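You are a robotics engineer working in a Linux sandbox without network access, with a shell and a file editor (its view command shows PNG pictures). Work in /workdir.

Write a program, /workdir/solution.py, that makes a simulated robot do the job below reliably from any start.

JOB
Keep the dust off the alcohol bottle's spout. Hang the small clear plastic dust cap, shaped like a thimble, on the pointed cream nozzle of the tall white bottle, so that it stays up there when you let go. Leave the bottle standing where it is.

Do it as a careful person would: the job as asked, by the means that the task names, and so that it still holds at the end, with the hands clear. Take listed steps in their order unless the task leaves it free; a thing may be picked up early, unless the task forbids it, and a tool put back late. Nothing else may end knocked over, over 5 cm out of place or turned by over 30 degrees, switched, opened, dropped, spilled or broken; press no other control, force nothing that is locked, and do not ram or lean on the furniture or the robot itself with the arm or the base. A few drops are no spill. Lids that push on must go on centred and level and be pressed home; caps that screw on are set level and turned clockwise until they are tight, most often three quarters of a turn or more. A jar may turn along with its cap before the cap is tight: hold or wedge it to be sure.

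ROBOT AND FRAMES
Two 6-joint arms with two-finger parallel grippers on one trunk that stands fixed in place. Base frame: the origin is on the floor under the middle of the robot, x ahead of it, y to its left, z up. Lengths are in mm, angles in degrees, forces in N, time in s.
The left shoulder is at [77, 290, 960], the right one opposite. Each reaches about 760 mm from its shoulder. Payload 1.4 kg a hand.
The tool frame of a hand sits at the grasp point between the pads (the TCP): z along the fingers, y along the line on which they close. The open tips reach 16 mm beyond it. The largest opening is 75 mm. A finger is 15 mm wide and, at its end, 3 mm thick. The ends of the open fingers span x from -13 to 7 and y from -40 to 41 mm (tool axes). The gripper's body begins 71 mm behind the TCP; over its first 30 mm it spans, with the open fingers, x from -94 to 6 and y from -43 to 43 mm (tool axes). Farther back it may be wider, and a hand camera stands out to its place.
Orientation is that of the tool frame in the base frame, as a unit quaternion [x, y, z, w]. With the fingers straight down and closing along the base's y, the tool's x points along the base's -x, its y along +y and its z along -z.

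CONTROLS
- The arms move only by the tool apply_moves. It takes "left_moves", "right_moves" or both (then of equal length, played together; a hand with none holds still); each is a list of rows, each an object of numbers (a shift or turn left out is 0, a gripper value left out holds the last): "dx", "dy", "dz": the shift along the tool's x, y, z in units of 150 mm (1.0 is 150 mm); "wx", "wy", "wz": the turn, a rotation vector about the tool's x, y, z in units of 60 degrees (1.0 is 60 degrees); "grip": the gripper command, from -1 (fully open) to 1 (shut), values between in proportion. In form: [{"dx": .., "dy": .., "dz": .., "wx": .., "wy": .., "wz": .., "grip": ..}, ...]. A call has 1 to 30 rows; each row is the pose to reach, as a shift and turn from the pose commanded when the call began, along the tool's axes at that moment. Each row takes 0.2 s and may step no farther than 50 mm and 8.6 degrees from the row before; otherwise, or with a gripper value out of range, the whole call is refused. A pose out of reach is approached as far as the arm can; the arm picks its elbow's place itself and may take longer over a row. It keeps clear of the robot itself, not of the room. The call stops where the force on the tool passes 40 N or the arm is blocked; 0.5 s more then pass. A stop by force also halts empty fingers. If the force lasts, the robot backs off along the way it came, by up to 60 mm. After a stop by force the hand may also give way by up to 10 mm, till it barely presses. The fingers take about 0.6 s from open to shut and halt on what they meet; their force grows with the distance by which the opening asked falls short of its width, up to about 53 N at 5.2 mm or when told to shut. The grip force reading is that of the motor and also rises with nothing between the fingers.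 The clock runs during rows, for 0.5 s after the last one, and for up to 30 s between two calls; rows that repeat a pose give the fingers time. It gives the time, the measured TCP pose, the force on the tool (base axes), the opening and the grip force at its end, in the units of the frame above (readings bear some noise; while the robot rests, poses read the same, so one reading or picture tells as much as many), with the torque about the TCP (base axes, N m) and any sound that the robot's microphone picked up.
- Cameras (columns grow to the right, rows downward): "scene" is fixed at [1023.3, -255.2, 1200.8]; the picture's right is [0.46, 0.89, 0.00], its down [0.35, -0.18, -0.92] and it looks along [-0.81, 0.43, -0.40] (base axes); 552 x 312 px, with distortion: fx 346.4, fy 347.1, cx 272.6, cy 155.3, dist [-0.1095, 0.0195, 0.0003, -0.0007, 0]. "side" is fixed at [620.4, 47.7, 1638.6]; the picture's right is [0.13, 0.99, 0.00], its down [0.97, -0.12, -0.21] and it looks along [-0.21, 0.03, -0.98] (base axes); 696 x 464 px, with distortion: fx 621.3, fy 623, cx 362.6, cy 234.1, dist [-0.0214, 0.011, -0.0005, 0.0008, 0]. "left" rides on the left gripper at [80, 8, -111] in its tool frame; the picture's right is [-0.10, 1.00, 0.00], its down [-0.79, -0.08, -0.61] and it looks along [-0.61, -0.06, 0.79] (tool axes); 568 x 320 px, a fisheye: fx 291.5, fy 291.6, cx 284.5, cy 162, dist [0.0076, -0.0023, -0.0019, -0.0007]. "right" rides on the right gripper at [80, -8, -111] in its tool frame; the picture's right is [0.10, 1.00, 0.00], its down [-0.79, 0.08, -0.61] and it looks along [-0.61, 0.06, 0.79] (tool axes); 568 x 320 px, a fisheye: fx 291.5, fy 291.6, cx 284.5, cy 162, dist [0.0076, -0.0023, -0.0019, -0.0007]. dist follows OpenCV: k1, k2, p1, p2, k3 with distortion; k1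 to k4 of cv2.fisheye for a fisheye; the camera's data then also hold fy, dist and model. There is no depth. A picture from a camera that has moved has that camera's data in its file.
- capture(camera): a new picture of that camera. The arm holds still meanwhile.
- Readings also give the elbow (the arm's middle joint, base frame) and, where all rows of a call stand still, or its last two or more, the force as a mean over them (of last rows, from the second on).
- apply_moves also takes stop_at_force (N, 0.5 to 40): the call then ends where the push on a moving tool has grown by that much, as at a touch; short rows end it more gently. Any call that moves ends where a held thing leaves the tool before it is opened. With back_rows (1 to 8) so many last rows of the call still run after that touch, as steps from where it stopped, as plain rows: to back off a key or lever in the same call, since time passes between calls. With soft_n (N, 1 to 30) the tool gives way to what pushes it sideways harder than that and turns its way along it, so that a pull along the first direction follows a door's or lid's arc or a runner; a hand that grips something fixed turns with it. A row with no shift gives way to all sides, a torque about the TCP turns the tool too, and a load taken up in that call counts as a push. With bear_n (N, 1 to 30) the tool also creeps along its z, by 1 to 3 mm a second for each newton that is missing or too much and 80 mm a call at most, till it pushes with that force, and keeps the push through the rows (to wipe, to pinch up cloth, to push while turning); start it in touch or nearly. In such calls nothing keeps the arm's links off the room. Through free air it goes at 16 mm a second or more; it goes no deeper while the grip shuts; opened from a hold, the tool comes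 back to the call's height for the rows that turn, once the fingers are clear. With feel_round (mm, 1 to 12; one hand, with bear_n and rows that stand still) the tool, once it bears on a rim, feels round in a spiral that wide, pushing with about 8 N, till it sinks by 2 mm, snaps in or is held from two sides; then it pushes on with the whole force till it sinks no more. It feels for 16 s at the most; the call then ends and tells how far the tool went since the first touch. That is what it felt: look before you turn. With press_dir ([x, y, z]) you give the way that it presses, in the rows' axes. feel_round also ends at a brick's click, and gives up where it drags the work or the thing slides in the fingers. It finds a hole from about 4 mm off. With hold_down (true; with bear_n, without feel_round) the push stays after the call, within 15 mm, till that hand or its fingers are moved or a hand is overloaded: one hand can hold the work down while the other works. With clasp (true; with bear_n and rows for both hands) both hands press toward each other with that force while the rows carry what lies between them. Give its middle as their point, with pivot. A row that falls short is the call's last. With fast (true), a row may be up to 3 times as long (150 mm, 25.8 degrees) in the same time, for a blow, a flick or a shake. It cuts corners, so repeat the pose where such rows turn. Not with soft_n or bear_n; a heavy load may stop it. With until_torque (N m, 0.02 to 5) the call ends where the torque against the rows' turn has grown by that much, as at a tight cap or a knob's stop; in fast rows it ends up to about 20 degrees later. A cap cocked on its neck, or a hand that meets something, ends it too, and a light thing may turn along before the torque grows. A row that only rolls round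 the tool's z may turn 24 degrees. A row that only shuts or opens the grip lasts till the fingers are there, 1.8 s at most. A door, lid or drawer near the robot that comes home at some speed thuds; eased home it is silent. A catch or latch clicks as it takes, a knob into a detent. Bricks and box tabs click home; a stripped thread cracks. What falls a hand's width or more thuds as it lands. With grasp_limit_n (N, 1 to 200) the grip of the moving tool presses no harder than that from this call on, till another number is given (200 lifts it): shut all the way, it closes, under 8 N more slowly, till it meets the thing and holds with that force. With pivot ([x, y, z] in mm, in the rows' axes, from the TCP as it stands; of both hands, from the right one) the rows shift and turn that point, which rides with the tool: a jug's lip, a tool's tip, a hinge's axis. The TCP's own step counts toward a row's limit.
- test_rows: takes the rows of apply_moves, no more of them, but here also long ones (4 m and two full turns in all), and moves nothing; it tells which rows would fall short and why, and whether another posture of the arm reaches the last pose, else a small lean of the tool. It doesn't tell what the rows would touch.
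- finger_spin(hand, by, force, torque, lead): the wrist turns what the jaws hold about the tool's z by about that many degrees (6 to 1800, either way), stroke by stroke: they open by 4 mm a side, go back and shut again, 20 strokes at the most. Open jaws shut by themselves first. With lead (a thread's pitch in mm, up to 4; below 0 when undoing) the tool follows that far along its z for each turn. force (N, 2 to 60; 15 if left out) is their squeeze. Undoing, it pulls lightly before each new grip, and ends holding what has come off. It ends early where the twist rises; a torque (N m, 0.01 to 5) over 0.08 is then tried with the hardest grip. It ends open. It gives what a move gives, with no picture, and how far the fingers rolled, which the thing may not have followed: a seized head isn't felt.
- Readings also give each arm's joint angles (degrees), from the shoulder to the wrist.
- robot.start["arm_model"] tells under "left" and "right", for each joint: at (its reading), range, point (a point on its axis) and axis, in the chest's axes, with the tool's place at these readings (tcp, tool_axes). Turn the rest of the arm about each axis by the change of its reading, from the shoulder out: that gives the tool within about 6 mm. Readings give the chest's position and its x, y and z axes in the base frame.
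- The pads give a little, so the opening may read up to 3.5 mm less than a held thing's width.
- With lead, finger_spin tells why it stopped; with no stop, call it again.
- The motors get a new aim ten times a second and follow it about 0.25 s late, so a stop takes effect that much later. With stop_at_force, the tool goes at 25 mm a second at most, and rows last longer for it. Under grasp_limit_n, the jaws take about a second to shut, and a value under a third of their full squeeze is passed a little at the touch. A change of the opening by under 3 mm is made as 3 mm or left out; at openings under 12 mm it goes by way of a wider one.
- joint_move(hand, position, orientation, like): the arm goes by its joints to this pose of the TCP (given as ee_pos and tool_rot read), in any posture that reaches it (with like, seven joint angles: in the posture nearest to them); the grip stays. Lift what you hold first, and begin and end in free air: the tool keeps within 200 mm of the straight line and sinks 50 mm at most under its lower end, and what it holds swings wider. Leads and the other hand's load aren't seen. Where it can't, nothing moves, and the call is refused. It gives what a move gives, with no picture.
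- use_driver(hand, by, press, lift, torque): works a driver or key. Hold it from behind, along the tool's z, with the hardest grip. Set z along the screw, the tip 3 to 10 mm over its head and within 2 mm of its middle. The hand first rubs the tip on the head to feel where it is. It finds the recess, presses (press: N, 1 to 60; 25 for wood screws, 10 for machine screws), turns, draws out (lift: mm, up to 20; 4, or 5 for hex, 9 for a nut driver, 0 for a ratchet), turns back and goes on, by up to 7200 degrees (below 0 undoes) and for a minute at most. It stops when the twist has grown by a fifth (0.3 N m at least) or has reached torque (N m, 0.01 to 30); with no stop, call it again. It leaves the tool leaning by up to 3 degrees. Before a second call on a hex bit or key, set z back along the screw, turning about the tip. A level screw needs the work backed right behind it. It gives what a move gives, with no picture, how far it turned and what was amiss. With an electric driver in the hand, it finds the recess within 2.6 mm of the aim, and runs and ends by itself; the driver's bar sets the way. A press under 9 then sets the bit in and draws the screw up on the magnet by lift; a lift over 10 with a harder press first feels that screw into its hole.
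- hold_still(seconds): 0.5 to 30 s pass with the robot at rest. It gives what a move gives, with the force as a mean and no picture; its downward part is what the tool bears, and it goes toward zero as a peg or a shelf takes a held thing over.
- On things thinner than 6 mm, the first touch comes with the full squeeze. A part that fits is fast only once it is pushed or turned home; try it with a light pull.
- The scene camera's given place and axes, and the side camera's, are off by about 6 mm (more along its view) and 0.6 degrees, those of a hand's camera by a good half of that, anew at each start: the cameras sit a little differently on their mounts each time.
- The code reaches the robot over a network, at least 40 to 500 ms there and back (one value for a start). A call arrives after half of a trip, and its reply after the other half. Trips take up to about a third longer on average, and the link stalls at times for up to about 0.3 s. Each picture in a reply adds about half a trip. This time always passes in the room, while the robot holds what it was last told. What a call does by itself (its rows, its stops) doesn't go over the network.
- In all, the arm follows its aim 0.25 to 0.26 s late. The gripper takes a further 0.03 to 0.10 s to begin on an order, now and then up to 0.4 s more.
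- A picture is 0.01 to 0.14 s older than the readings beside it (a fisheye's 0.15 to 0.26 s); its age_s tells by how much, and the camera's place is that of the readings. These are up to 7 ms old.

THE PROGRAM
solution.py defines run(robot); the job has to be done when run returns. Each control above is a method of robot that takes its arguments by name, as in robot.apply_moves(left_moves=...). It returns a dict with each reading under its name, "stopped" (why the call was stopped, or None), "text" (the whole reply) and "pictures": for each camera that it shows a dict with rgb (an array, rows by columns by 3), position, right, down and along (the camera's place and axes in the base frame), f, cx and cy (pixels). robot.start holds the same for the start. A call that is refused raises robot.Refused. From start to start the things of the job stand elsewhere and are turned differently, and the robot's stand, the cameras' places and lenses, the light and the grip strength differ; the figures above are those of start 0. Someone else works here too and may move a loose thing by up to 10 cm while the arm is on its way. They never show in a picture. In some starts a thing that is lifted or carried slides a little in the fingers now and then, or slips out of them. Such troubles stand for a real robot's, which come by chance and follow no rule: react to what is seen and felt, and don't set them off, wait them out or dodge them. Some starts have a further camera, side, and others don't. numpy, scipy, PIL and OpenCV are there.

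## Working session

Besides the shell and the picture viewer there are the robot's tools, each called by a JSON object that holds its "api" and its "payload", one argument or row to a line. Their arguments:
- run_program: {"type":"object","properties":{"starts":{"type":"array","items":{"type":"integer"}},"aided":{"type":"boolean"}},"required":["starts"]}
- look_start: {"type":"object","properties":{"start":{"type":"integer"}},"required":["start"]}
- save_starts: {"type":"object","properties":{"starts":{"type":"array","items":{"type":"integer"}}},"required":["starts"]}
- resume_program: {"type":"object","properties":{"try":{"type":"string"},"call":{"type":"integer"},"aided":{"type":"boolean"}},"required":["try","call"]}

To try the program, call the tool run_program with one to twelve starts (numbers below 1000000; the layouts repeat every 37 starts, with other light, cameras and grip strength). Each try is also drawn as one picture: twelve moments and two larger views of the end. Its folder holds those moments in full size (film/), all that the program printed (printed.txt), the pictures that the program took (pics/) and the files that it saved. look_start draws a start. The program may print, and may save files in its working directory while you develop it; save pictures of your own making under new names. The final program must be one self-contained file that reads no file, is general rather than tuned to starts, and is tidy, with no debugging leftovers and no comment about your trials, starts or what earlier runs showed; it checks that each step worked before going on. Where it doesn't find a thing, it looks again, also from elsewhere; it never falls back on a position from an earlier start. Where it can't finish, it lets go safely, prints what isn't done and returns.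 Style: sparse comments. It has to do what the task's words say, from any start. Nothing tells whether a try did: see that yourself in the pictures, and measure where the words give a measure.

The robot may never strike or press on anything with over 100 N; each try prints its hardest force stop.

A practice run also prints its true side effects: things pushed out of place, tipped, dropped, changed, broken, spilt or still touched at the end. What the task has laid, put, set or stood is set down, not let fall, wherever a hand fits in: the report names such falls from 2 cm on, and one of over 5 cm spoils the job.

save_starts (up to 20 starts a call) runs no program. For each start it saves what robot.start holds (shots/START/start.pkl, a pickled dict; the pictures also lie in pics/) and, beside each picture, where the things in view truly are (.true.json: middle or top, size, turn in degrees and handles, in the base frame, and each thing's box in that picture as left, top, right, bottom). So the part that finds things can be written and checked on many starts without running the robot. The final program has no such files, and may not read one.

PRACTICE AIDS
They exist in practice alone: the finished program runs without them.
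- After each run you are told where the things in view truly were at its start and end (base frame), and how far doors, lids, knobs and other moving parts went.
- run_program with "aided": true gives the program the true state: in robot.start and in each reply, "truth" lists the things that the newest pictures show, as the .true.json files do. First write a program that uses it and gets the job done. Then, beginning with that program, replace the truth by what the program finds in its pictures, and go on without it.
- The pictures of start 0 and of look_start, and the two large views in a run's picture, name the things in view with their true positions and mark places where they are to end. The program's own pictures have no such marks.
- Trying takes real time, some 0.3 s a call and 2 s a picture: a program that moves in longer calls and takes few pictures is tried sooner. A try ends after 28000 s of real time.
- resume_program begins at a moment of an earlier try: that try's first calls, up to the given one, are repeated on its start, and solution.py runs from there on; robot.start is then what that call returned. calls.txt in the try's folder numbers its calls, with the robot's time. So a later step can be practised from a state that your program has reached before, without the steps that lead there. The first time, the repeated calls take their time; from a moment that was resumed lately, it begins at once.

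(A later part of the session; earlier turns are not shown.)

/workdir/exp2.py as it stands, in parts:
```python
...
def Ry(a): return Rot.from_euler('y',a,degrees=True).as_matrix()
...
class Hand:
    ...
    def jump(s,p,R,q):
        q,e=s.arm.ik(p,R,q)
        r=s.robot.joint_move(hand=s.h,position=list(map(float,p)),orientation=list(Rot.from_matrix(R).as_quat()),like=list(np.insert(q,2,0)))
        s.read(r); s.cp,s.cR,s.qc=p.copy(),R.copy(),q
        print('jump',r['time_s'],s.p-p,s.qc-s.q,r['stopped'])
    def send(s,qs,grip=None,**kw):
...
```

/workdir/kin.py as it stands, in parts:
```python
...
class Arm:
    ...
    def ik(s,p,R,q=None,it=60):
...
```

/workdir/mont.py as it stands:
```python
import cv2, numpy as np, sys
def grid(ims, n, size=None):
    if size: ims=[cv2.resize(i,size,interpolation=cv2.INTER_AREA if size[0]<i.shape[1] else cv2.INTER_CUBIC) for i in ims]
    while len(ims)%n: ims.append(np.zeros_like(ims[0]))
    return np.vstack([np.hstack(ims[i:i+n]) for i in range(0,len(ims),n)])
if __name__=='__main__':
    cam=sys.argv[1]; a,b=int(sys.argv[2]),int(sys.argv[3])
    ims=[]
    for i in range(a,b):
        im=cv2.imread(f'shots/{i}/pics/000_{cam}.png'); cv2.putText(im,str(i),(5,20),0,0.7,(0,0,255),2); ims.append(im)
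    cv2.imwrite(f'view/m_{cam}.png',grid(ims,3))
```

{"api": "run_program", "payload": {
  "starts": [2,21,4],
  "aided": true
}}

```text
start 2: the program ran to its end; ended at 62 s after 44 calls; force stops 0; side effects: none; picture: runs/004_start2/film.png
truly, at the start (base frame, mm): clear dust cap middle [537.0, -70.0, 761.0], turned -90.0 degrees; alcohol bottle cap middle [488.0, 41.0, 868.0], turned 16.0 degrees; alcohol bottle middle [488.0, 41.0, 806.0], turned 16.0 degrees; stencil case middle [462.0, 200.0, 754.0], turned -90.0 degrees; plastic pry pick middle [495.0, 200.0, 753.0], turned -90.0 degrees; grey screwdriver middle [479.0, 293.0, 761.0], turned 125.0 degrees; flux syringe cap middle [479.0, 260.0, 762.0], turned 118.0 degrees; earpiece speaker middle [504.0, 248.0, 754.0], turned -89.0 degrees; flux syringe middle [512.0, 278.0, 762.0], turned 118.0 degrees; phone battery middle [567.0, 220.0, 760.0], turned -91.0 degrees; used wick piece middle [501.0, 336.0, 753.0], turned -90.0 degrees; opened phone middle [579.0, 218.0, 757.0], turned -91.0 degrees; toothbrush middle [475.0, 367.0, 758.0], turned 129.0 degrees; scrap shield middle [643.0, -253.0, 755.0], turned -120.0 degrees; steel dipping dish middle [655.0, -60.0, 764.0], turned -90.0 degrees; scrap tin middle [655.0, -260.0, 768.0], turned -90.0 degrees
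truly, at the end (base frame, mm): clear dust cap middle [537.0, -70.0, 761.0], turned -90.0 degrees; alcohol bottle cap middle [488.0, 41.0, 868.0], turned 16.0 degrees; alcohol bottle middle [488.0, 41.0, 806.0], turned 16.0 degrees; steel dipping dish middle [655.0, -60.0, 764.0], turned -90.0 degrees; scrap shield middle [643.0, -253.0, 755.0], turned -120.0 degrees; plate temperature dial middle [720.0, -184.0, 779.0], turned to 0.0 degrees (shut 0.0, open 270.0); scrap tin middle [655.0, -260.0, 768.0], turned -90.0 degrees; scrap shield middle [667.0, -253.0, 755.0], turned 120.0 degrees; scrap shield middle [655.0, -274.0, 755.0], turned 0.0 degrees; preheating plate switch middle [717.0, -240.0, 775.0], turned to -0.0 degrees (shut 0.0, open 44.0); preheating plate cord middle [781.0, 6.0, 766.0]; marker pen middle [653.0, 172.0, 757.0], turned -1.0 degrees; plastic pry pick middle [495.0, 200.0, 753.0], turned -90.0 degrees; stencil case middle [462.0, 200.0, 754.0], turned -90.0 degrees; preheating plate middle [804.0, -160.0, 789.0], turned -90.0 degrees; opened phone middle [579.0, 218.0, 757.0], turned -91.0 degrees
truly, parts that move: plate temperature dial turns from 0 (shut) to 270 (open) degrees: 0 at the start, 0 to 0 on the way, 0 at the end; preheating plate switch turns from 0 (shut) to 44 (open) degrees: -0 at the start, -0 to -0 on the way, -0 at the end
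8  0.08 -1.19 -0.58 -0.52 -0.7 ] off [-0.02  0.83 -0.55 -0.24 -0.26 -0.25] 
r 40.2 err [1.84 0.02 1.28] want [-0.17  0.03 -0.63  1.16 -0.15 -0.37] moved [-0.36  0.01 -0.8   1.02 -0.42 -0.27] off [-0.11  0.43 -0.73  0.49 -0.13 -0.34] 
  again 41.6 err [-0.96  1.02  0.48] want [ 0.19  0.02  0.16  0.14  0.27 -0.09] moved [ 0.32 -0.03 -0.02  0.63  0.23 -0.01] off [ 0.17  0.27  0.53 -0.14  0.49 -0.33] 
r 43.2 err [ 0.82  0.54 -1.82] want [ 1.58 -1.11  1.55 -0.17  1.15  1.32] moved [ 1.6  -0.74  1.47 -0.58  1.22  1.3 ] off [ 0.27 -1.07  0.43 -0.19  0.38  0.28] 
r 44.7 err [4.15 1.73 3.78] want [-0.11  1.33 -0.15 -1.08 -0.13 -0.04] moved [-0.34  1.3  -0.81 -1.13 -0.6  -0.01] off [-0.07  0.88 -0.24 -0.55  0.07  0.1 ] 
  again 46.1 err [-0.95  1.93 -0.12] want [ 0.23  0.03  0.65  0.06  0.47 -0.03] moved [ 0.47  0.04  0.69 -0.03  0.46 -0.05] off [ 0.06  0.42  0.31 -0.18  0.46  0.07] 
r 47.6 err [ 0.49  0.2  -2.6 ] want [-1.46 -1.48  1.2  -0.06 -0.78 -0.99] moved [-1.51 -1.05  1.11 -0.34 -0.86 -0.75] off [-0.25 -1.13  0.44 -0.14 -0.32 -0.49] 
r 49.1 err [2.15 0.47 1.47] want [-0.25  1.35 -1.59  0.09 -0.12 -0.49] moved [-0.38  1.42 -2.    0.17 -0.24 -0.37] off [-0.18  0.78 -0.49  0.27 -0.27 -0.37] 
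  again 50.5 err [1.35 1.47 2.07] want [ 0.12 -0.07  0.4  -0.07  0.13 -0.12] moved [ 0.25 -0.08  0.01  0.08  0.32 -0.12] off [ 0.18 -0.69  0.74 -0.76  0.26 -0.25] 
r 52.0 err [ 0.64  0.22 -1.37] want [ 0.19 -0.9   1.92 -0.67  0.02  0.26] moved [ 0.2  -0.64  1.91 -1.06  0.07  0.22] off [ 0.29 -0.97  0.36 -0.21  0.07  0.29] 
r 53.5 err [ 1.68  2.32 -0.01] want [-0.01 -0.86 -1.22  2.21 -0.06  0.04] moved [-0.06 -0.57 -1.67  2.08 -0.61  0.02] off [ 0.19 -0.99 -0.45  0.47  0.14  0.16] 
  again 55.1 err [-1.42 -1.48 -1.61] want [ 0.04 -0.28  0.43  0.13  0.54  0.02] moved [-0.01 -0.27  0.63  0.33  0.58  0.04] off [ 0.14 -0.71  0.16  0.15  0.42  0.06] 
r 56.6 err [2.11 3.01 2.29] want [ 1.42  0.6  -0.21 -0.38  0.85  1.1 ] moved [ 1.61  0.7  -0.67 -0.6   0.97  1.  ] off [ 0.1   0.75 -0.44 -0.38  0.33  0.35] 
r 58.0 err [-0.08 -0.91 -1.28] want [-0.59 -1.72  1.24  0.95 -0.37 -0.22] moved [-0.69 -1.67  1.52  0.53 -0.46 -0.43] off [-0.2  -0.76  0.07  0.77 -0.31 -0.05] 
  again 59.5 err [0.82 1.09 1.52] want [ 0.1  -0.05 -0.29  0.42  0.09  0.2 ] moved [ 0.23 -0.03 -0.68  0.71  0.39  0.34] off [ 0.16 -0.4  -0.51  0.06  0.15  0.11] 
a 61.2 err [ 2.1 -1.4  0.5] want [-0.99  5.07 -0.76 -4.51 -0.85 -0.83] moved [-1.33  5.09 -0.81 -4.78 -1.18 -0.99] off [ 0.04  0.83 -0.85 -0.33 -0.08 -0.09]

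start 21: the program ran to its end; ended at 55 s after 44 calls; force stops 0; side effects: none; picture: runs/004_start21/film.png
truly, at the start (base frame, mm): clear dust cap middle [637.0, -20.0, 761.0], turned -90.0 degrees; alcohol bottle cap middle [601.0, 130.0, 868.0], turned 169.0 degrees; alcohol bottle middle [601.0, 130.0, 806.0], turned 169.0 degrees; stencil case middle [562.0, 250.0, 754.0], turned -90.0 degrees; grey screwdriver middle [579.0, 343.0, 761.0], turned 125.0 degrees; plastic pry pick middle [595.0, 250.0, 753.0], turned -90.0 degrees; flux syringe cap middle [579.0, 310.0, 762.0], turned 118.0 degrees; earpiece speaker middle [604.0, 298.0, 754.0], turned -89.0 degrees; flux syringe middle [612.0, 328.0, 762.0], turned 118.0 degrees
truly, at the end (base frame, mm): clear dust cap middle [637.0, -20.0, 761.0], turned -90.0 degrees; alcohol bottle cap middle [601.0, 130.0, 868.0], turned 169.0 degrees; steel dipping dish middle [755.0, -10.0, 764.0], turned -90.0 degrees; alcohol bottle middle [601.0, 130.0, 806.0], turned 169.0 degrees; scrap shield middle [743.0, -203.0, 755.0], turned -120.0 degrees; plate temperature dial middle [820.0, -134.0, 779.0], turned to 0.0 degrees (shut 0.0, open 270.0); scrap tin middle [755.0, -210.0, 768.0], turned -90.0 degrees; scrap shield middle [767.0, -203.0, 755.0], turned 120.0 degrees; scrap shield middle [755.0, -224.0, 755.0], turned 0.0 degrees; preheating plate switch middle [817.0, -190.0, 775.0], turned to -0.0 degrees (shut 0.0, open 44.0); preheating plate cord middle [881.0, 56.0, 766.0]; marker pen middle [753.0, 222.0, 757.0], turned -1.0 degrees; plastic pry pick middle [595.0, 250.0, 753.0], turned -90.0 degrees; stencil case middle [562.0, 250.0, 754.0], turned -90.0 degrees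; opened phone middle [679.0, 268.0, 757.0], turned -91.0 degrees; phone battery middle [667.0, 270.0, 760.0], turned -91.0 degrees
truly, parts that move: plate temperature dial turns from 0 (shut) to 270 (open) degrees: 0 at the start, 0 to 0 on the way, 0 at the end; preheating plate switch turns from 0 (shut) to 44 (open) degrees: -0 at the start, -0 to -0 on the way, -0 at the end
   0.28 -2.08  0.34 -0.71 -0.39] off [-0.37  0.78 -0.09  0.1  -0.3  -0.26] 
r 36.1 err [1.14 0.82 0.68] want [-0.42  0.59 -1.23  1.03 -0.13 -0.29] moved [-0.41  0.81 -1.72  1.1  -0.11 -0.2 ] off [-0.31  0.63 -0.42  0.28 -0.42 -0.34] 
  again 37.4 err [-0.36  1.42 -0.12] want [-0.01 -0.21  0.47 -0.06 -0.02 -0.09] moved [ 0.11 -0.15  0.4  -0.09 -0.03  0.03] off [-0.27 -0.76  0.42 -0.57 -0.2  -0.36] 
r 38.7 err [ 0.22  0.24 -4.22] want [ 1.23 -1.96  3.21 -0.82  0.89  0.98] moved [ 1.26 -1.39  3.03 -1.12  0.89  0.78] off [ 0.28 -1.27  0.52 -0.3   0.45  0.46] 
r 40.1 err [4.65 0.13 4.18] want [-0.08  1.   -0.53 -0.58 -0.04  0.16] moved [-0.25  0.98 -0.88 -1.29  0.16  0.3 ] off [-0.13  0.88 -0.55  0.11  0.02  0.11] 
  again 41.4 err [-1.65  0.83 -1.92] want [ 0.17  0.03  0.35  0.71 -0.2  -0.14] moved [ 0.27  0.13  0.42  0.84 -0.38 -0.28] off [ 0.2   0.33  0.28  0.22 -0.22 -0.12] 
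r 42.7 err [-1.21  0.2  -5.7 ] want [-1.09 -1.93  2.31 -0.98 -0.46 -0.67] moved [-1.11 -1.46  2.5  -1.29 -0.82 -0.72] off [-0.28 -1.17  0.16 -0.29 -0.04 -0.19] 
r 44.0 err [3.05 0.87 6.37] want [-0.22  1.98 -3.72  1.32  0.2  -0.13] moved [-0.26  1.79 -4.47  1.56  0.3  -0.11] off [-0.25  1.03 -0.14  0.11  0.35 -0.27] 
  again 45.4 err [-1.15  0.27 -3.23] want [ 0.05  0.18  0.76 -0.24 -0.1  -0.02] moved [ 0.03  0.22  1.34 -0.76 -0.47 -0.12] off [-0.11  0.81 -0.23 -0.08 -0.03 -0.03] 
r 46.7 err [-0.86  0.42 -6.77] want [ 0.26 -1.68  2.54 -0.88  0.53  0.3 ] moved [ 0.31 -0.79  2.09 -0.81  0.44  0.36] off [ 0.26 -1.6   0.8  -0.67  0.55  0.19] 
r 48.0 err [3.08 1.42 3.99] want [-0.05 -0.68 -1.88  2.05  0.1  -0.07] moved [ 0.03 -0.26 -3.37  2.66  0.49 -0.11] off [ 0.05 -1.12  0.59 -0.26  0.06 -0.2 ] 
  again 49.3 err [ 1.08 -1.38 -1.01] want [-0.07 -0.42  1.49 -0.61 -0.39  0.05] moved [-0.25 -0.29  1.47 -0.79 -0.45  0.01] off [-0.13 -0.84  0.36 -0.41 -0.34 -0.06] 
r 50.6 err [-0.19  0.91  0.39] want [ 1.26  0.3   0.1  -0.02  0.77  0.92] moved [ 1.4   0.05  0.71 -0.74  0.98  0.78] off [ 0.16  1.1  -0.37  0.3   0.24  0.39] 
r 52.0 err [-3.58 -1.61 -7.08] want [-0.46 -1.52  1.06  0.73 -0.41 -0.12] moved [-0.42 -1.23  1.66  0.81 -0.45 -0.23] off [-0.34 -0.99 -0.25  0.27 -0.37 -0.14] 
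  again 53.3 err [3.22 2.59 3.72] want [-0.04 -0.29 -0.6  -0.07  0.03  0.11] moved [ 0.   -0.02 -1.63 -0.05  0.09  0.48] off [-0.21 -0.97  0.12 -0.63 -0.23 -0.11] 
a 54.8 err [2.9 0.6 1.4] want [-0.71  4.67 -1.94 -2.2  -0.49 -0.9 ] moved [-0.82  4.81 -2.22 -2.76 -0.65 -1.1 ] off [-0.18  0.71 -0.62 -0.04 -0.24 -0.05]

start 4: the program ran to its end; ended at 48 s after 44 calls; force stops 0; side effects: none; picture: runs/004_start4/film.png
truly, at the start (base frame, mm): clear dust cap middle [587.0, -70.0, 761.0], turned -90.0 degrees; alcohol bottle cap middle [523.0, 31.0, 868.0], turned 96.0 degrees; alcohol bottle middle [523.0, 31.0, 806.0], turned 96.0 degrees; stencil case middle [512.0, 200.0, 754.0], turned -90.0 degrees; grey screwdriver middle [529.0, 293.0, 761.0], turned 125.0 degrees; plastic pry pick middle [545.0, 200.0, 753.0], turned -90.0 degrees; flux syringe cap middle [529.0, 260.0, 762.0], turned 118.0 degrees; earpiece speaker middle [554.0, 248.0, 754.0], turned -89.0 degrees; flux syringe middle [562.0, 278.0, 762.0], turned 118.0 degrees
truly, at the end (base frame, mm): clear dust cap middle [587.0, -70.0, 761.0], turned -90.0 degrees; alcohol bottle cap middle [523.0, 31.0, 868.0], turned 96.0 degrees; alcohol bottle middle [523.0, 31.0, 806.0], turned 96.0 degrees; steel dipping dish middle [705.0, -60.0, 764.0], turned -90.0 degrees; plate temperature dial middle [770.0, -184.0, 779.0], turned to 0.0 degrees (shut 0.0, open 270.0); scrap tin middle [705.0, -260.0, 768.0], turned -90.0 degrees; scrap shield middle [717.0, -253.0, 755.0], turned 120.0 degrees; scrap shield middle [705.0, -274.0, 755.0], turned 0.0 degrees; preheating plate switch middle [767.0, -240.0, 775.0], turned to -0.0 degrees (shut 0.0, open 44.0);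 preheating plate cord middle [831.0, 6.0, 766.0]; marker pen middle [703.0, 172.0, 757.0], turned -1.0 degrees; plastic pry pick middle [545.0, 200.0, 753.0], turned -90.0 degrees; stencil case middle [512.0, 200.0, 754.0], turned -90.0 degrees; opened phone middle [629.0, 218.0, 757.0], turned -91.0 degrees; phone battery middle [617.0, 220.0, 760.0], turned -91.0 degrees; preheating plate middle [854.0, -160.0, 789.0], turned -90.0 degrees
truly, parts that move: plate temperature dial turns from 0 (shut) to 270 (open) degrees: 0 at the start, 0 to 0 on the way, 0 at the end; preheating plate switch turns from 0 (shut) to 44 (open) degrees: -0 at the start, -0 to -0 on the way, -0 at the end
 moved [-0.73  0.01 -0.48  0.16 -0.49 -0.72] off [-0.24  1.03 -0.65  0.36 -0.4  -0.1 ] 
r 31.6 err [2.64 0.72 2.08] want [-0.33  0.38 -0.96  0.92 -0.26 -0.16] moved [-0.37  0.51 -1.49  0.9  -0.21 -0.18] off [-0.26  0.72 -0.37  0.37 -0.45 -0.23] 
  again 32.8 err [0.14 0.42 0.68] want [ 0.04 -0.12  0.52  0.02 -0.05  0.02] moved [ 0.12 -0.11  0.33  0.23  0.11  0.04] off [-0.2  -0.71  0.55 -0.03 -0.38 -0.13] 
r 34.0 err [ 0.52  0.54 -0.82] want [ 1.44 -1.4   2.13 -0.35  0.84  1.19] moved [ 1.53 -1.2   2.05 -0.59  1.07  1.17] off [ 0.21 -0.91  0.43 -0.36  0.23  0.27] 
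r 35.1 err [2.85 1.03 4.18] want [-0.15  1.39 -0.27 -1.03 -0.26 -0.03] moved [-0.24  1.14 -0.45 -1.37 -0.35  0.13] off [-0.21  1.1  -0.72 -0.26 -0.31 -0.03] 
  again 36.3 err [-0.85  1.43  0.08] want [ 0.09  0.26  0.17  0.35  0.09 -0.16] moved [ 0.3   0.19  0.35  0.14  0.24 -0.15] off [ 0.09  0.91  0.17  0.55  0.3  -0.26] 
r 37.5 err [-1.51 -1.2  -3.8 ] want [-1.35 -1.33  1.09  0.01 -0.9  -0.92] moved [-1.52 -1.07  1.26  0.09 -1.32 -0.83] off [-0.13 -0.96  0.18  0.2   0.02 -0.34] 
r 38.6 err [ 3.65 -0.63  3.37] want [-0.08  1.6  -2.23  0.06  0.26 -0.28] moved [-0.36  1.64 -2.99  0.4   0.09 -0.2 ] off [-0.02  0.82 -0.15  0.01  0.61 -0.33] 
  again 39.8 err [ 0.55  0.77 -0.43] want [ 0.28 -0.03  0.74 -0.33  0.16 -0.08] moved [ 0.37 -0.04  1.23 -1.37  0.27 -0.27] off [ 0.21  0.41 -0.14  0.44  0.35 -0.06] 
r 41.0 err [-4.16 -1.88 -5.87] want [ 0.17 -1.03  1.36  0.31  0.07  0.39] moved [ 0.26 -0.74  1.8   0.62  0.28  0.48] off [ 0.21 -0.99 -0.09  0.04  0.24  0.16] 
r 42.3 err [ 3.08 -0.58  1.89] want [-0.08 -0.68 -1.85  1.49 -0.21 -0.08] moved [-0.33 -0.5  -2.59  1.8  -0.42 -0.29] off [-0.05 -0.88 -0.17  0.04 -0.18 -0.04] 
  again 43.4 err [1.58 1.32 0.69] want [ 0.25 -0.18  0.73 -0.31  0.22  0.21] moved [ 0.39 -0.1   0.78 -1.05  0.54  0.11] off [ 0.16 -0.78  0.3   0.14  0.13  0.35] 
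r 44.6 err [-2.89 -1.39 -1.81] want [1.1  0.36 0.15 0.42 0.5  1.09] moved [1.1  0.1  0.93 0.25 0.39 0.95] off [ 0.3   1.12 -0.43  0.52  0.56  0.39] 
r 45.8 err [-3.58 -1.61 -7.58] want [-0.38 -1.28  0.11  0.73 -0.14 -0.17] moved [-0.51 -0.8   0.57  0.77 -0.7  -0.14] off [-0.17 -1.18 -0.1   0.31  0.15 -0.27] 
  again 46.9 err [0.42 1.99 0.22] want [ 0.13 -0.48 -0.46 -0.04  0.55 -0.02] moved [ 0.33 -0.29 -0.8   0.02  0.69 -0.02] off [ 0.1  -0.89 -0.56  0.1   0.31 -0.14] 
a 48.3 err [2.4 0.5 0.4] want [-0.93  4.69 -1.3  -3.49 -0.62 -0.58] moved [-1.03  4.93 -1.69 -3.72 -0.75 -0.59] off [-0.19  0.61 -0.51 -0.37 -0.27 -0.24]
```

```bash
cd /workdir; sed '/^def run/,$d' exp2.py > hand2.py; cat > exp3.py <<'E'
def run(robot):
    np.set_printoptions(precision=2,suppress=True,linewidth=200)
    st=robot.start
    T={t['name']:t for t in st['truth']}
    cap=np.array(T['clear dust cap']['centre'])
    H=Hand(robot,'right')
    R=Ry(-45)@D
    H.jump(cap+[-40,0,130],R,np.array([25,50,80,0,110,20.]))
    base=H.qc.copy(); out={}
    for j in (1,2):
        tr=[]
        seq=list(np.arange(0.25,2.6,0.25))+list(np.arange(2.25,-2.6,-0.25))+list(np.arange(-2.25,0.1,0.25))
        for d in seq:
            q=base.copy(); q[j]+=d
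            H.send([q]); tr.append((d,H.q-base))
        out[j]=tr
    rng=np.random.default_rng(0)
    A=np.array([.35,1.0,.8,.55,.5,.35])
    pats={'plain':[0,0],
      'fast':[1.6,-1.5,1.4,-1.3,1.2,-1.1,1,-.9,.8,-.7,.5,0],
      'slow':[1.3,1.3,-1.2,-1.2,1.05,1.05,-.9,-.9,.75,.75,-.6,-.6,0],
      'fast2':[2.4,-2.2,2,-1.8,1.6,-1.4,1.2,-1,.8,-.6,.4,0]}
    for name,pat in pats.items():
        E=[];Q=[]
        for i in range(10):
            t=cap+[-30,0,100]+rng.uniform(-7,7,3)
            q,e=H.arm.ik(t,R,H.q)
            H.send([(q+H.qc)/2,q]+[q+A*k for k in pat])
            E.append(H.p-t); Q.append(H.q-q)
        out[name]=(np.array(E),np.array(Q))
    pickle.dump(out,open('log.pkl','wb'))
E
sed '/^if __name__/,$d' kin.py > solution.py; cat hand2.py exp3.py >> solution.py
```

```text
(no output)
```

{"api": "run_program", "payload": {
  "starts": [21,4],
  "aided": true
}}

```text
start 21: the program crashed; ended at 92 s after 92 calls; force stops 0; side effects: none; picture: runs/005_start21/film.png
truly, at the start (base frame, mm): clear dust cap middle [637.0, -20.0, 761.0], turned -90.0 degrees; alcohol bottle cap middle [601.0, 130.0, 868.0], turned 169.0 degrees; alcohol bottle middle [601.0, 130.0, 806.0], turned 169.0 degrees; stencil case middle [562.0, 250.0, 754.0], turned -90.0 degrees; grey screwdriver middle [579.0, 343.0, 761.0], turned 125.0 degrees; plastic pry pick middle [595.0, 250.0, 753.0], turned -90.0 degrees; flux syringe cap middle [579.0, 310.0, 762.0], turned 118.0 degrees; earpiece speaker middle [604.0, 298.0, 754.0], turned -89.0 degrees; flux syringe middle [612.0, 328.0, 762.0], turned 118.0 degrees
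truly, at the end (base frame, mm): clear dust cap middle [637.0, -20.0, 761.0], turned -90.0 degrees; alcohol bottle cap middle [601.0, 130.0, 868.0], turned 169.0 degrees; alcohol bottle middle [601.0, 130.0, 806.0], turned 169.0 degrees; steel dipping dish middle [755.0, -10.0, 764.0], turned -90.0 degrees; scrap shield middle [743.0, -203.0, 755.0], turned -120.0 degrees; plate temperature dial middle [820.0, -134.0, 779.0], turned to 0.0 degrees (shut 0.0, open 270.0); scrap tin middle [755.0, -210.0, 768.0], turned -90.0 degrees; scrap shield middle [767.0, -203.0, 755.0], turned 120.0 degrees; scrap shield middle [755.0, -224.0, 755.0], turned 0.0 degrees; preheating plate switch middle [817.0, -190.0, 775.0], turned to -0.0 degrees (shut 0.0, open 44.0); plastic pry pick middle [595.0, 250.0, 753.0], turned -90.0 degrees; marker pen middle [753.0, 222.0, 757.0], turned -1.0 degrees; stencil case middle [562.0, 250.0, 754.0], turned -90.0 degrees; preheating plate cord middle [881.0, 56.0, 766.0]; opened phone middle [679.0, 268.0, 757.0], turned -91.0 degrees; phone battery middle [667.0, 270.0, 760.0], turned -91.0 degrees
truly, parts that move: plate temperature dial turns from 0 (shut) to 270 (open) degrees: 0 at the start, 0 to 0 on the way, 0 at the end; preheating plate switch turns from 0 (shut) to 44 (open) degrees: -0 at the start, -0 to -0 on the way, -0 at the end
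jump 1.4 [-2.7  0.1  1.8] [-0.12  0.76 -0.94  0.12  0.05 -0.15] None
Traceback (most recent call last):
  File "solution.py", line 107, in run
    H.send([(q+H.qc)/2,q]+[q+A*k for k in pat])
    ~~~~~~^^^^^^^^^^^^^^^^^^^^^^^^^^^^^^^^^^^^^
  File "solution.py", line 61, in send
    r=s.robot.apply_moves(**{s.h+'_moves':rows},**kw)
Refused: row 4 steps farther than a row can; nothing moved

start 4: the program crashed; ended at 78 s after 92 calls; force stops 0; side effects: none; picture: runs/005_start4/film.png
truly, at the start (base frame, mm): clear dust cap middle [587.0, -70.0, 761.0], turned -90.0 degrees; alcohol bottle cap middle [523.0, 31.0, 868.0], turned 96.0 degrees; alcohol bottle middle [523.0, 31.0, 806.0], turned 96.0 degrees; stencil case middle [512.0, 200.0, 754.0], turned -90.0 degrees; grey screwdriver middle [529.0, 293.0, 761.0], turned 125.0 degrees; plastic pry pick middle [545.0, 200.0, 753.0], turned -90.0 degrees; flux syringe cap middle [529.0, 260.0, 762.0], turned 118.0 degrees; earpiece speaker middle [554.0, 248.0, 754.0], turned -89.0 degrees; flux syringe middle [562.0, 278.0, 762.0], turned 118.0 degrees
truly, at the end (base frame, mm): clear dust cap middle [587.0, -70.0, 761.0], turned -90.0 degrees; alcohol bottle cap middle [523.0, 31.0, 868.0], turned 96.0 degrees; alcohol bottle middle [523.0, 31.0, 806.0], turned 96.0 degrees; steel dipping dish middle [705.0, -60.0, 764.0], turned -90.0 degrees; plate temperature dial middle [770.0, -184.0, 779.0], turned to 0.0 degrees (shut 0.0, open 270.0); scrap tin middle [705.0, -260.0, 768.0], turned -90.0 degrees; scrap shield middle [717.0, -253.0, 755.0], turned 120.0 degrees; scrap shield middle [705.0, -274.0, 755.0], turned 0.0 degrees; preheating plate switch middle [767.0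, -240.0, 775.0], turned to -0.0 degrees (shut 0.0, open 44.0); plastic pry pick middle [545.0, 200.0, 753.0], turned -90.0 degrees; marker pen middle [703.0, 172.0, 757.0], turned -1.0 degrees; stencil case middle [512.0, 200.0, 754.0], turned -90.0 degrees; preheating plate cord middle [831.0, 6.0, 766.0]; phone battery middle [617.0, 220.0, 760.0], turned -91.0 degrees; opened phone middle [629.0, 218.0, 757.0], turned -91.0 degrees; preheating plate middle [854.0, -160.0, 789.0], turned -90.0 degrees
truly, parts that move: plate temperature dial turns from 0 (shut) to 270 (open) degrees: 0 at the start, 0 to 0 on the way, 0 at the end; preheating plate switch turns from 0 (shut) to 44 (open) degrees: -0 at the start, -0 to -0 on the way, -0 at the end
jump 1.2 [ 1.5 -0.7  7. ] [ 0.25  0.58  0.52 -0.65  0.29 -0.27] None
Traceback (most recent call last):
  File "solution.py", line 107, in run
    H.send([(q+H.qc)/2,q]+[q+A*k for k in pat])
    ~~~~~~^^^^^^^^^^^^^^^^^^^^^^^^^^^^^^^^^^^^^
  File "solution.py", line 61, in send
    r=s.robot.apply_moves(**{s.h+'_moves':rows},**kw)
Refused: row 4 steps farther than a row can; nothing moved
```

```bash
cd /workdir; sed -i 's/A=np.array(\[.35,1.0,.8,.55,.5,.35\])/A=np.array([.35,1.0,-.8,-.55,.5,.35])/' exp3.py
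sed '/^if __name__/,$d' kin.py > solution.py; cat hand2.py exp3.py >> solution.py
```

```text
(no output)
```

{"api": "run_program", "payload": {
  "starts": [21,4],
  "aided": true
}}

```text
start 21: the program ran to its end; ended at 199 s after 121 calls; force stops 0; side effects: none; picture: runs/006_start21/film.png
truly, at the start (base frame, mm): clear dust cap middle [637.0, -20.0, 761.0], turned -90.0 degrees; alcohol bottle cap middle [601.0, 130.0, 868.0], turned 169.0 degrees; alcohol bottle middle [601.0, 130.0, 806.0], turned 169.0 degrees; stencil case middle [562.0, 250.0, 754.0], turned -90.0 degrees; grey screwdriver middle [579.0, 343.0, 761.0], turned 125.0 degrees; plastic pry pick middle [595.0, 250.0, 753.0], turned -90.0 degrees; flux syringe cap middle [579.0, 310.0, 762.0], turned 118.0 degrees; earpiece speaker middle [604.0, 298.0, 754.0], turned -89.0 degrees; flux syringe middle [612.0, 328.0, 762.0], turned 118.0 degrees
truly, at the end (base frame, mm): clear dust cap middle [637.0, -20.0, 761.0], turned -90.0 degrees; alcohol bottle cap middle [601.0, 130.0, 868.0], turned 169.0 degrees; alcohol bottle middle [601.0, 130.0, 806.0], turned 169.0 degrees; steel dipping dish middle [755.0, -10.0, 764.0], turned -90.0 degrees; scrap shield middle [743.0, -203.0, 755.0], turned -120.0 degrees; plate temperature dial middle [820.0, -134.0, 779.0], turned to 0.0 degrees (shut 0.0, open 270.0); scrap tin middle [755.0, -210.0, 768.0], turned -90.0 degrees; scrap shield middle [767.0, -203.0, 755.0], turned 120.0 degrees; scrap shield middle [755.0, -224.0, 755.0], turned 0.0 degrees; plastic pry pick middle [595.0, 250.0, 753.0], turned -90.0 degrees; stencil case middle [562.0, 250.0, 754.0], turned -90.0 degrees; preheating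 plate switch middle [817.0, -190.0, 775.0], turned to -0.0 degrees (shut 0.0, open 44.0); marker pen middle [753.0, 222.0, 757.0], turned -1.0 degrees; preheating plate cord middle [881.0, 56.0, 766.0]; phone battery middle [667.0, 270.0, 760.0], turned -91.0 degrees; opened phone middle [679.0, 268.0, 757.0], turned -91.0 degrees
truly, parts that move: plate temperature dial turns from 0 (shut) to 270 (open) degrees: 0 at the start, 0 to 0 on the way, 0 at the end; preheating plate switch turns from 0 (shut) to 44 (open) degrees: -0 at the start, -0 to -0 on the way, -0 at the end
jump 1.4 [-2.7  0.1  1.8] [-0.12  0.76 -0.94  0.12  0.05 -0.15] None

start 4: the program ran to its end; ended at 181 s after 121 calls; force stops 0; side effects: none; picture: runs/006_start4/film.png
truly, at the start (base frame, mm): clear dust cap middle [587.0, -70.0, 761.0], turned -90.0 degrees; alcohol bottle cap middle [523.0, 31.0, 868.0], turned 96.0 degrees; alcohol bottle middle [523.0, 31.0, 806.0], turned 96.0 degrees; stencil case middle [512.0, 200.0, 754.0], turned -90.0 degrees; grey screwdriver middle [529.0, 293.0, 761.0], turned 125.0 degrees; plastic pry pick middle [545.0, 200.0, 753.0], turned -90.0 degrees; flux syringe cap middle [529.0, 260.0, 762.0], turned 118.0 degrees; earpiece speaker middle [554.0, 248.0, 754.0], turned -89.0 degrees; flux syringe middle [562.0, 278.0, 762.0], turned 118.0 degrees
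truly, at the end (base frame, mm): clear dust cap middle [587.0, -70.0, 761.0], turned -90.0 degrees; alcohol bottle cap middle [523.0, 31.0, 868.0], turned 96.0 degrees; alcohol bottle middle [523.0, 31.0, 806.0], turned 96.0 degrees; steel dipping dish middle [705.0, -60.0, 764.0], turned -90.0 degrees; plate temperature dial middle [770.0, -184.0, 779.0], turned to 0.0 degrees (shut 0.0, open 270.0); scrap tin middle [705.0, -260.0, 768.0], turned -90.0 degrees; scrap shield middle [717.0, -253.0, 755.0], turned 120.0 degrees; scrap shield middle [705.0, -274.0, 755.0], turned 0.0 degrees; plastic pry pick middle [545.0, 200.0, 753.0], turned -90.0 degrees; stencil case middle [512.0, 200.0, 754.0], turned -90.0 degrees; preheating plate switch middle [767.0, -240.0, 775.0], turned to -0.0 degrees (shut 0.0, open 44.0); marker pen middle [703.0, 172.0, 757.0], turned -1.0 degrees; preheating plate cord middle [831.0, 6.0, 766.0]; phone battery middle [617.0, 220.0, 760.0], turned -91.0 degrees; opened phone middle [629.0, 218.0, 757.0], turned -91.0 degrees; earpiece speaker middle [554.0, 248.0, 754.0], turned -89.0 degrees
truly, parts that move: plate temperature dial turns from 0 (shut) to 270 (open) degrees: 0 at the start, 0 to 0 on the way, 0 at the end; preheating plate switch turns from 0 (shut) to 44 (open) degrees: -0 at the start, -0 to -0 on the way, -0 at the end
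jump 1.2 [-0.2 -1.   5.5] [ 0.14  0.6   0.3  -0.82  0.12 -0.38] None
```

```bash
cd /workdir; python3 -c "import matplotlib; print(matplotlib.__version__)"; python3 -c "
import pickle,numpy as np
np.set_printoptions(precision=2,suppress=True,linewidth=220)
for s in (21,4):
    o=pickle.load(open(f'runs/006_start{s}/log.pkl','rb'))
    for j in (1,2):
        print(j,' '.join(f'{d:.2f}:{q[j]:.1f}' for d,q in o[j]))
    for k in ('plain','fast','slow','fast2'):
        E,Q=o[k]; print(k,'mean',E.mean(0),'sd',E.std(0),'q',Q.mean(0),Q.std(0))
"
```

```text
1 0.25:-0.7 0.50:-0.3 0.75:-0.1 1.00:0.2 1.25:0.5 1.50:0.6 1.75:0.8 2.00:0.9 2.25:1.5 2.50:1.6 2.25:1.6 2.00:1.5 1.75:1.5 1.50:1.5 1.25:1.4 1.00:1.4 0.75:1.4 0.50:1.5 0.25:1.4 0.00:1.1 -0.25:1.0 -0.50:0.7 -0.75:0.6 -1.00:0.1 -1.25:0.0 -1.50:-0.4 -1.75:-0.3 -2.00:-0.4 -2.25:-0.5 -2.50:-0.9 -2.25:-1.2 -2.00:-1.3 -1.75:-1.2 -1.50:-1.2 -1.25:-1.3 -1.00:-1.2 -0.75:-1.2 -0.50:-1.1 -0.25:-0.6 0.00:-0.7
2 0.25:0.0 0.50:0.4 0.75:0.7 1.00:1.1 1.25:1.1 1.50:0.9 1.75:1.4 2.00:1.6 2.25:1.7 2.50:1.8 2.25:1.8 2.00:1.7 1.75:1.9 1.50:1.0 1.25:0.7 1.00:0.3 0.75:0.3 0.50:0.5 0.25:0.4 0.00:0.4 -0.25:-0.1 -0.50:-0.6 -0.75:-0.6 -1.00:-1.2 -1.25:-1.3 -1.50:-1.6 -1.75:-1.8 -2.00:-2.1 -2.25:-2.1 -2.50:-2.1 -2.25:-2.1 -2.00:-1.7 -1.75:-1.6 -1.50:-1.4 -1.25:-1.4 -1.00:-1.0 -0.75:-1.0 -0.50:0.1 -0.25:-0.2 0.00:0.2
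plain mean [-0.65  0.14 -2.95] sd [1.29 1.73 7.99] q [ 0.02  0.11  0.4  -0.36 -0.05  0.17] [0.2  1.05 0.73 0.49 0.22 0.2 ]
fast mean [-0.15 -0.27 -2.02] sd [0.72 0.56 1.13] q [-0.02  0.2  -0.   -0.03 -0.04 -0.02] [0.06 0.21 0.4  0.35 0.15 0.07]
slow mean [-0.92 -0.09 -1.67] sd [0.97 0.8  2.34] q [ 0.01  0.11  0.02  0.16 -0.09 -0.04] [0.05 0.17 0.39 0.33 0.16 0.12]
fast2 mean [-0.55  0.06 -1.8 ] sd [0.88 0.52 1.4 ] q [ 0.02  0.17 -0.02  0.08 -0.05  0.02] [0.07 0.19 0.39 0.3  0.16 0.09]
1 0.25:-0.3 0.50:-0.3 0.75:0.2 1.00:0.5 1.25:0.7 1.50:0.7 1.75:0.8 2.00:1.1 2.25:1.6 2.50:2.0 2.25:2.0 2.00:2.0 1.75:1.9 1.50:1.9 1.25:1.9 1.00:1.9 0.75:1.9 0.50:1.2 0.25:1.2 0.00:0.7 -0.25:0.6 -0.50:0.3 -0.75:-0.2 -1.00:-0.2 -1.25:-0.4 -1.50:-0.4 -1.75:-0.9 -2.00:-1.1 -2.25:-1.7 -2.50:-1.8 -2.25:-1.7 -2.00:-1.6 -1.75:-1.6 -1.50:-1.6 -1.25:-1.6 -1.00:-1.7 -0.75:-1.7 -0.50:-1.3 -0.25:-0.9 0.00:-0.9
2 0.25:0.7 0.50:0.8 0.75:1.2 1.00:1.5 1.25:1.7 1.50:1.8 1.75:2.3 2.00:2.4 2.25:2.6 2.50:3.2 2.25:3.2 2.00:2.5 1.75:2.3 1.50:2.2 1.25:1.8 1.00:1.7 0.75:1.4 0.50:1.2 0.25:0.9 0.00:0.6 -0.25:0.4 -0.50:-0.5 -0.75:-0.4 -1.00:-0.6 -1.25:-0.9 -1.50:-1.0 -1.75:-1.4 -2.00:-1.8 -2.25:-1.8 -2.50:-2.5 -2.25:-2.5 -2.00:-2.0 -1.75:-1.7 -1.50:-1.1 -1.25:-1.1 -1.00:-0.9 -0.75:-0.9 -0.50:-0.4 -0.25:-0.0 0.00:-0.1
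plain mean [-0.62 -1.52 -2.14] sd [1.68 1.25 6.7 ] q [-0.09  0.1   0.22 -0.04  0.08  0.06] [0.17 0.81 0.42 0.34 0.26 0.26]
fast mean [-0.15 -2.12 -1.18] sd [0.71 0.37 1.56] q [-0.23 -0.06  0.32 -0.16 -0.18 -0.14] [0.05 0.19 0.3  0.31 0.17 0.12]
slow mean [-1.1  -2.91 -2.44] sd [0.9  0.66 1.41] q [-0.26 -0.09  0.55 -0.14 -0.21 -0.16] [0.08 0.19 0.28 0.2  0.1  0.07]
fast2 mean [-0.81 -2.25 -2.36] sd [0.71 0.45 1.1 ] q [-0.21 -0.01  0.44 -0.16 -0.18 -0.1 ] [0.07 0.13 0.15 0.2  0.1  0.13]Traceback (most recent call last):
  File "<string>", line 1, in <module>
    import matplotlib; print(matplotlib.__version__)
    ^^^^^^^^^^^^^^^^^
ModuleNotFoundError: No module named 'matplotlib'
```

```bash
cd /workdir; python3 -c "
import pickle,cv2,numpy as np
from mont import grid
ims=[]
for s in (2,21,4):
    L,P=pickle.load(open(f'runs/004_start{s}/log.pkl','rb'))
    for tag,cam,pic,tr,p,R,w in P:
        b=[t for t in tr if t['name']=='clear dust cap'][0]['box']
        im=pic['rgb'][:,:,::-1].copy()
        c=((b[0]+b[2])/2,(b[1]+b[3])/2)
        ims.append(cv2.resize(cv2.getRectSubPix(im,(120,120),c),(420,420),interpolation=cv2.INTER_CUBIC))
cv2.imwrite('view/a.png',grid(ims,4))
"
```

```text
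Traceback (most recent call last):
  File "<string>", line 8, in <module>
    b=[t for t in tr if t['name']=='clear dust cap'][0]['box']
      ~~~~~~~~~~~~~~~~~~~~~~~~~~~~~~~~~~~~~~~~~~~~~~~~~^^^^^^^
KeyError: 'box'
```

View /workdir/view/a.png

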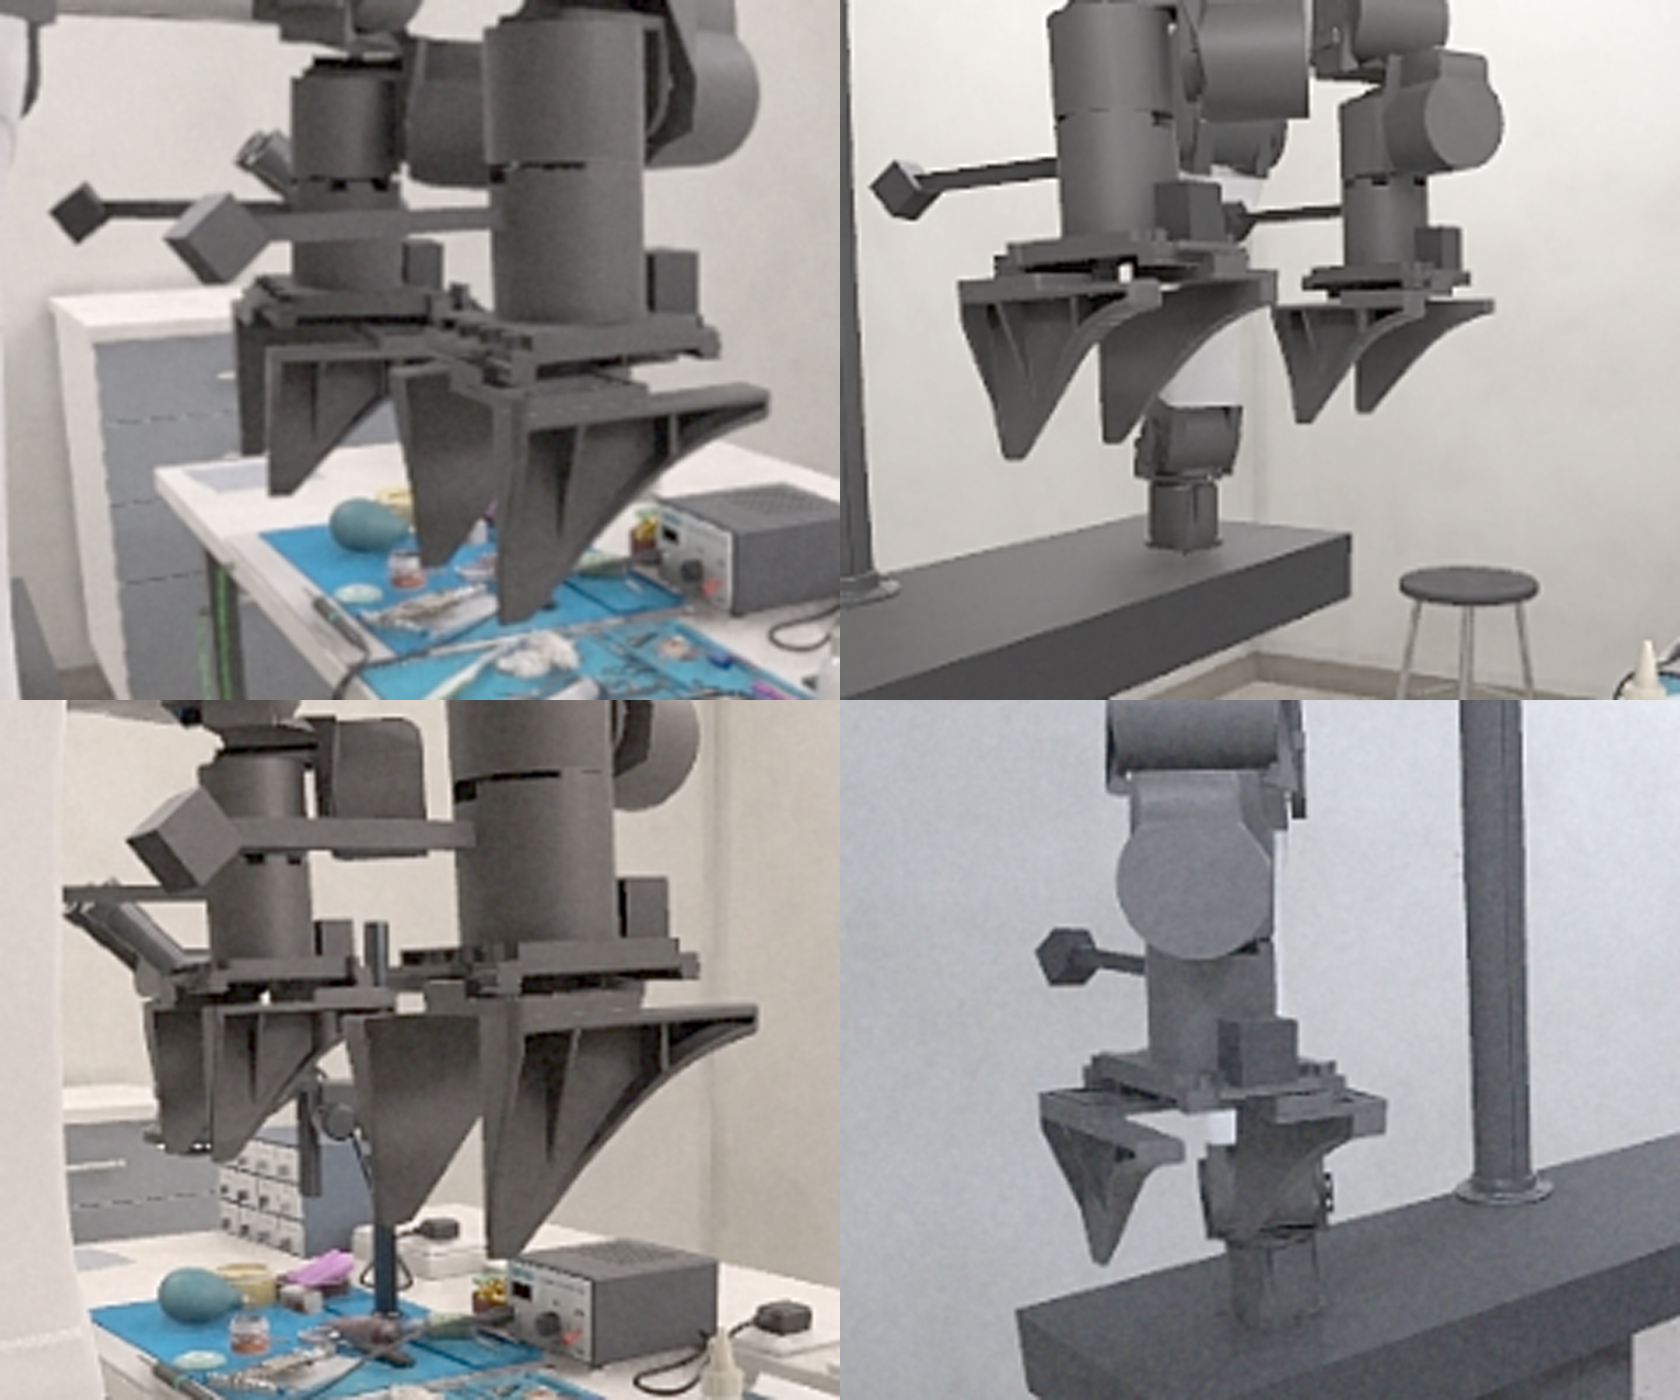

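```bash
cd /workdir; cat > cam.py <<'E'
import numpy as np, cv2
class View:
    def __init__(s,pic):
        s.pic=pic; s.o=np.array(pic['position'],float)
        u,_,vt=np.linalg.svd(np.array([pic['right'],pic['down'],pic['along']],float)); s.R=u@vt
        s.rgb=pic['rgb']
    def project(s,P):
        c=(np.asarray(P,float)-s.o)@s.R.T; p=s.pic; k=p['dist']
        if p['model']=='fisheye':
            r=np.hypot(c[...,0],c[...,1])+1e-9; t=np.arctan2(r,c[...,2]); t2=t*t
            g=t*(1+t2*(k[0]+t2*(k[1]+t2*(k[2]+t2*k[3]))))/r
            x,y=c[...,0]*g,c[...,1]*g
        else:
            a,b=c[...,0]/c[...,2],c[...,1]/c[...,2]; r2=a*a+b*b
            g=1+r2*(k[0]+r2*(k[1]+r2*k[4]))
            x=a*g+2*k[2]*a*b+k[3]*(r2+2*a*a); y=b*g+k[2]*(r2+2*b*b)+2*k[3]*a*b
        return np.stack([p['f']*x+p['cx'],p['fy']*y+p['cy']],-1)
E
python3 -c "
import pickle,cv2,numpy as np
from mont import grid
from cam import *
ims=[]
for s in (2,21,4):
    L,P=pickle.load(open(f'runs/004_start{s}/log.pkl','rb'))
    for tag,cam,pic,tr,p,R,w in P:
        t=[t for t in tr if t['name']=='clear dust cap'][0]
        im=pic['rgb'][:,:,::-1].copy()
        c=tuple(View(pic).project(t['centre']))
        ims.append(cv2.resize(cv2.getRectSubPix(im,(120,120),c),(420,420),interpolation=cv2.INTER_CUBIC))
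        cv2.drawMarker(ims[-1],(210,210),(0,0,255))
print(t)
cv2.imwrite('view/a.png',grid(ims,4))
"
```

```text
{'name': 'clear dust cap', 'centre': [587.0, -70.0, 761.0], 'size': [22.0, 22.0, 34.0], 'yaw': -90.0, 'tilt': 89, 'foot_top_z': [749.0, 772.0]}
```

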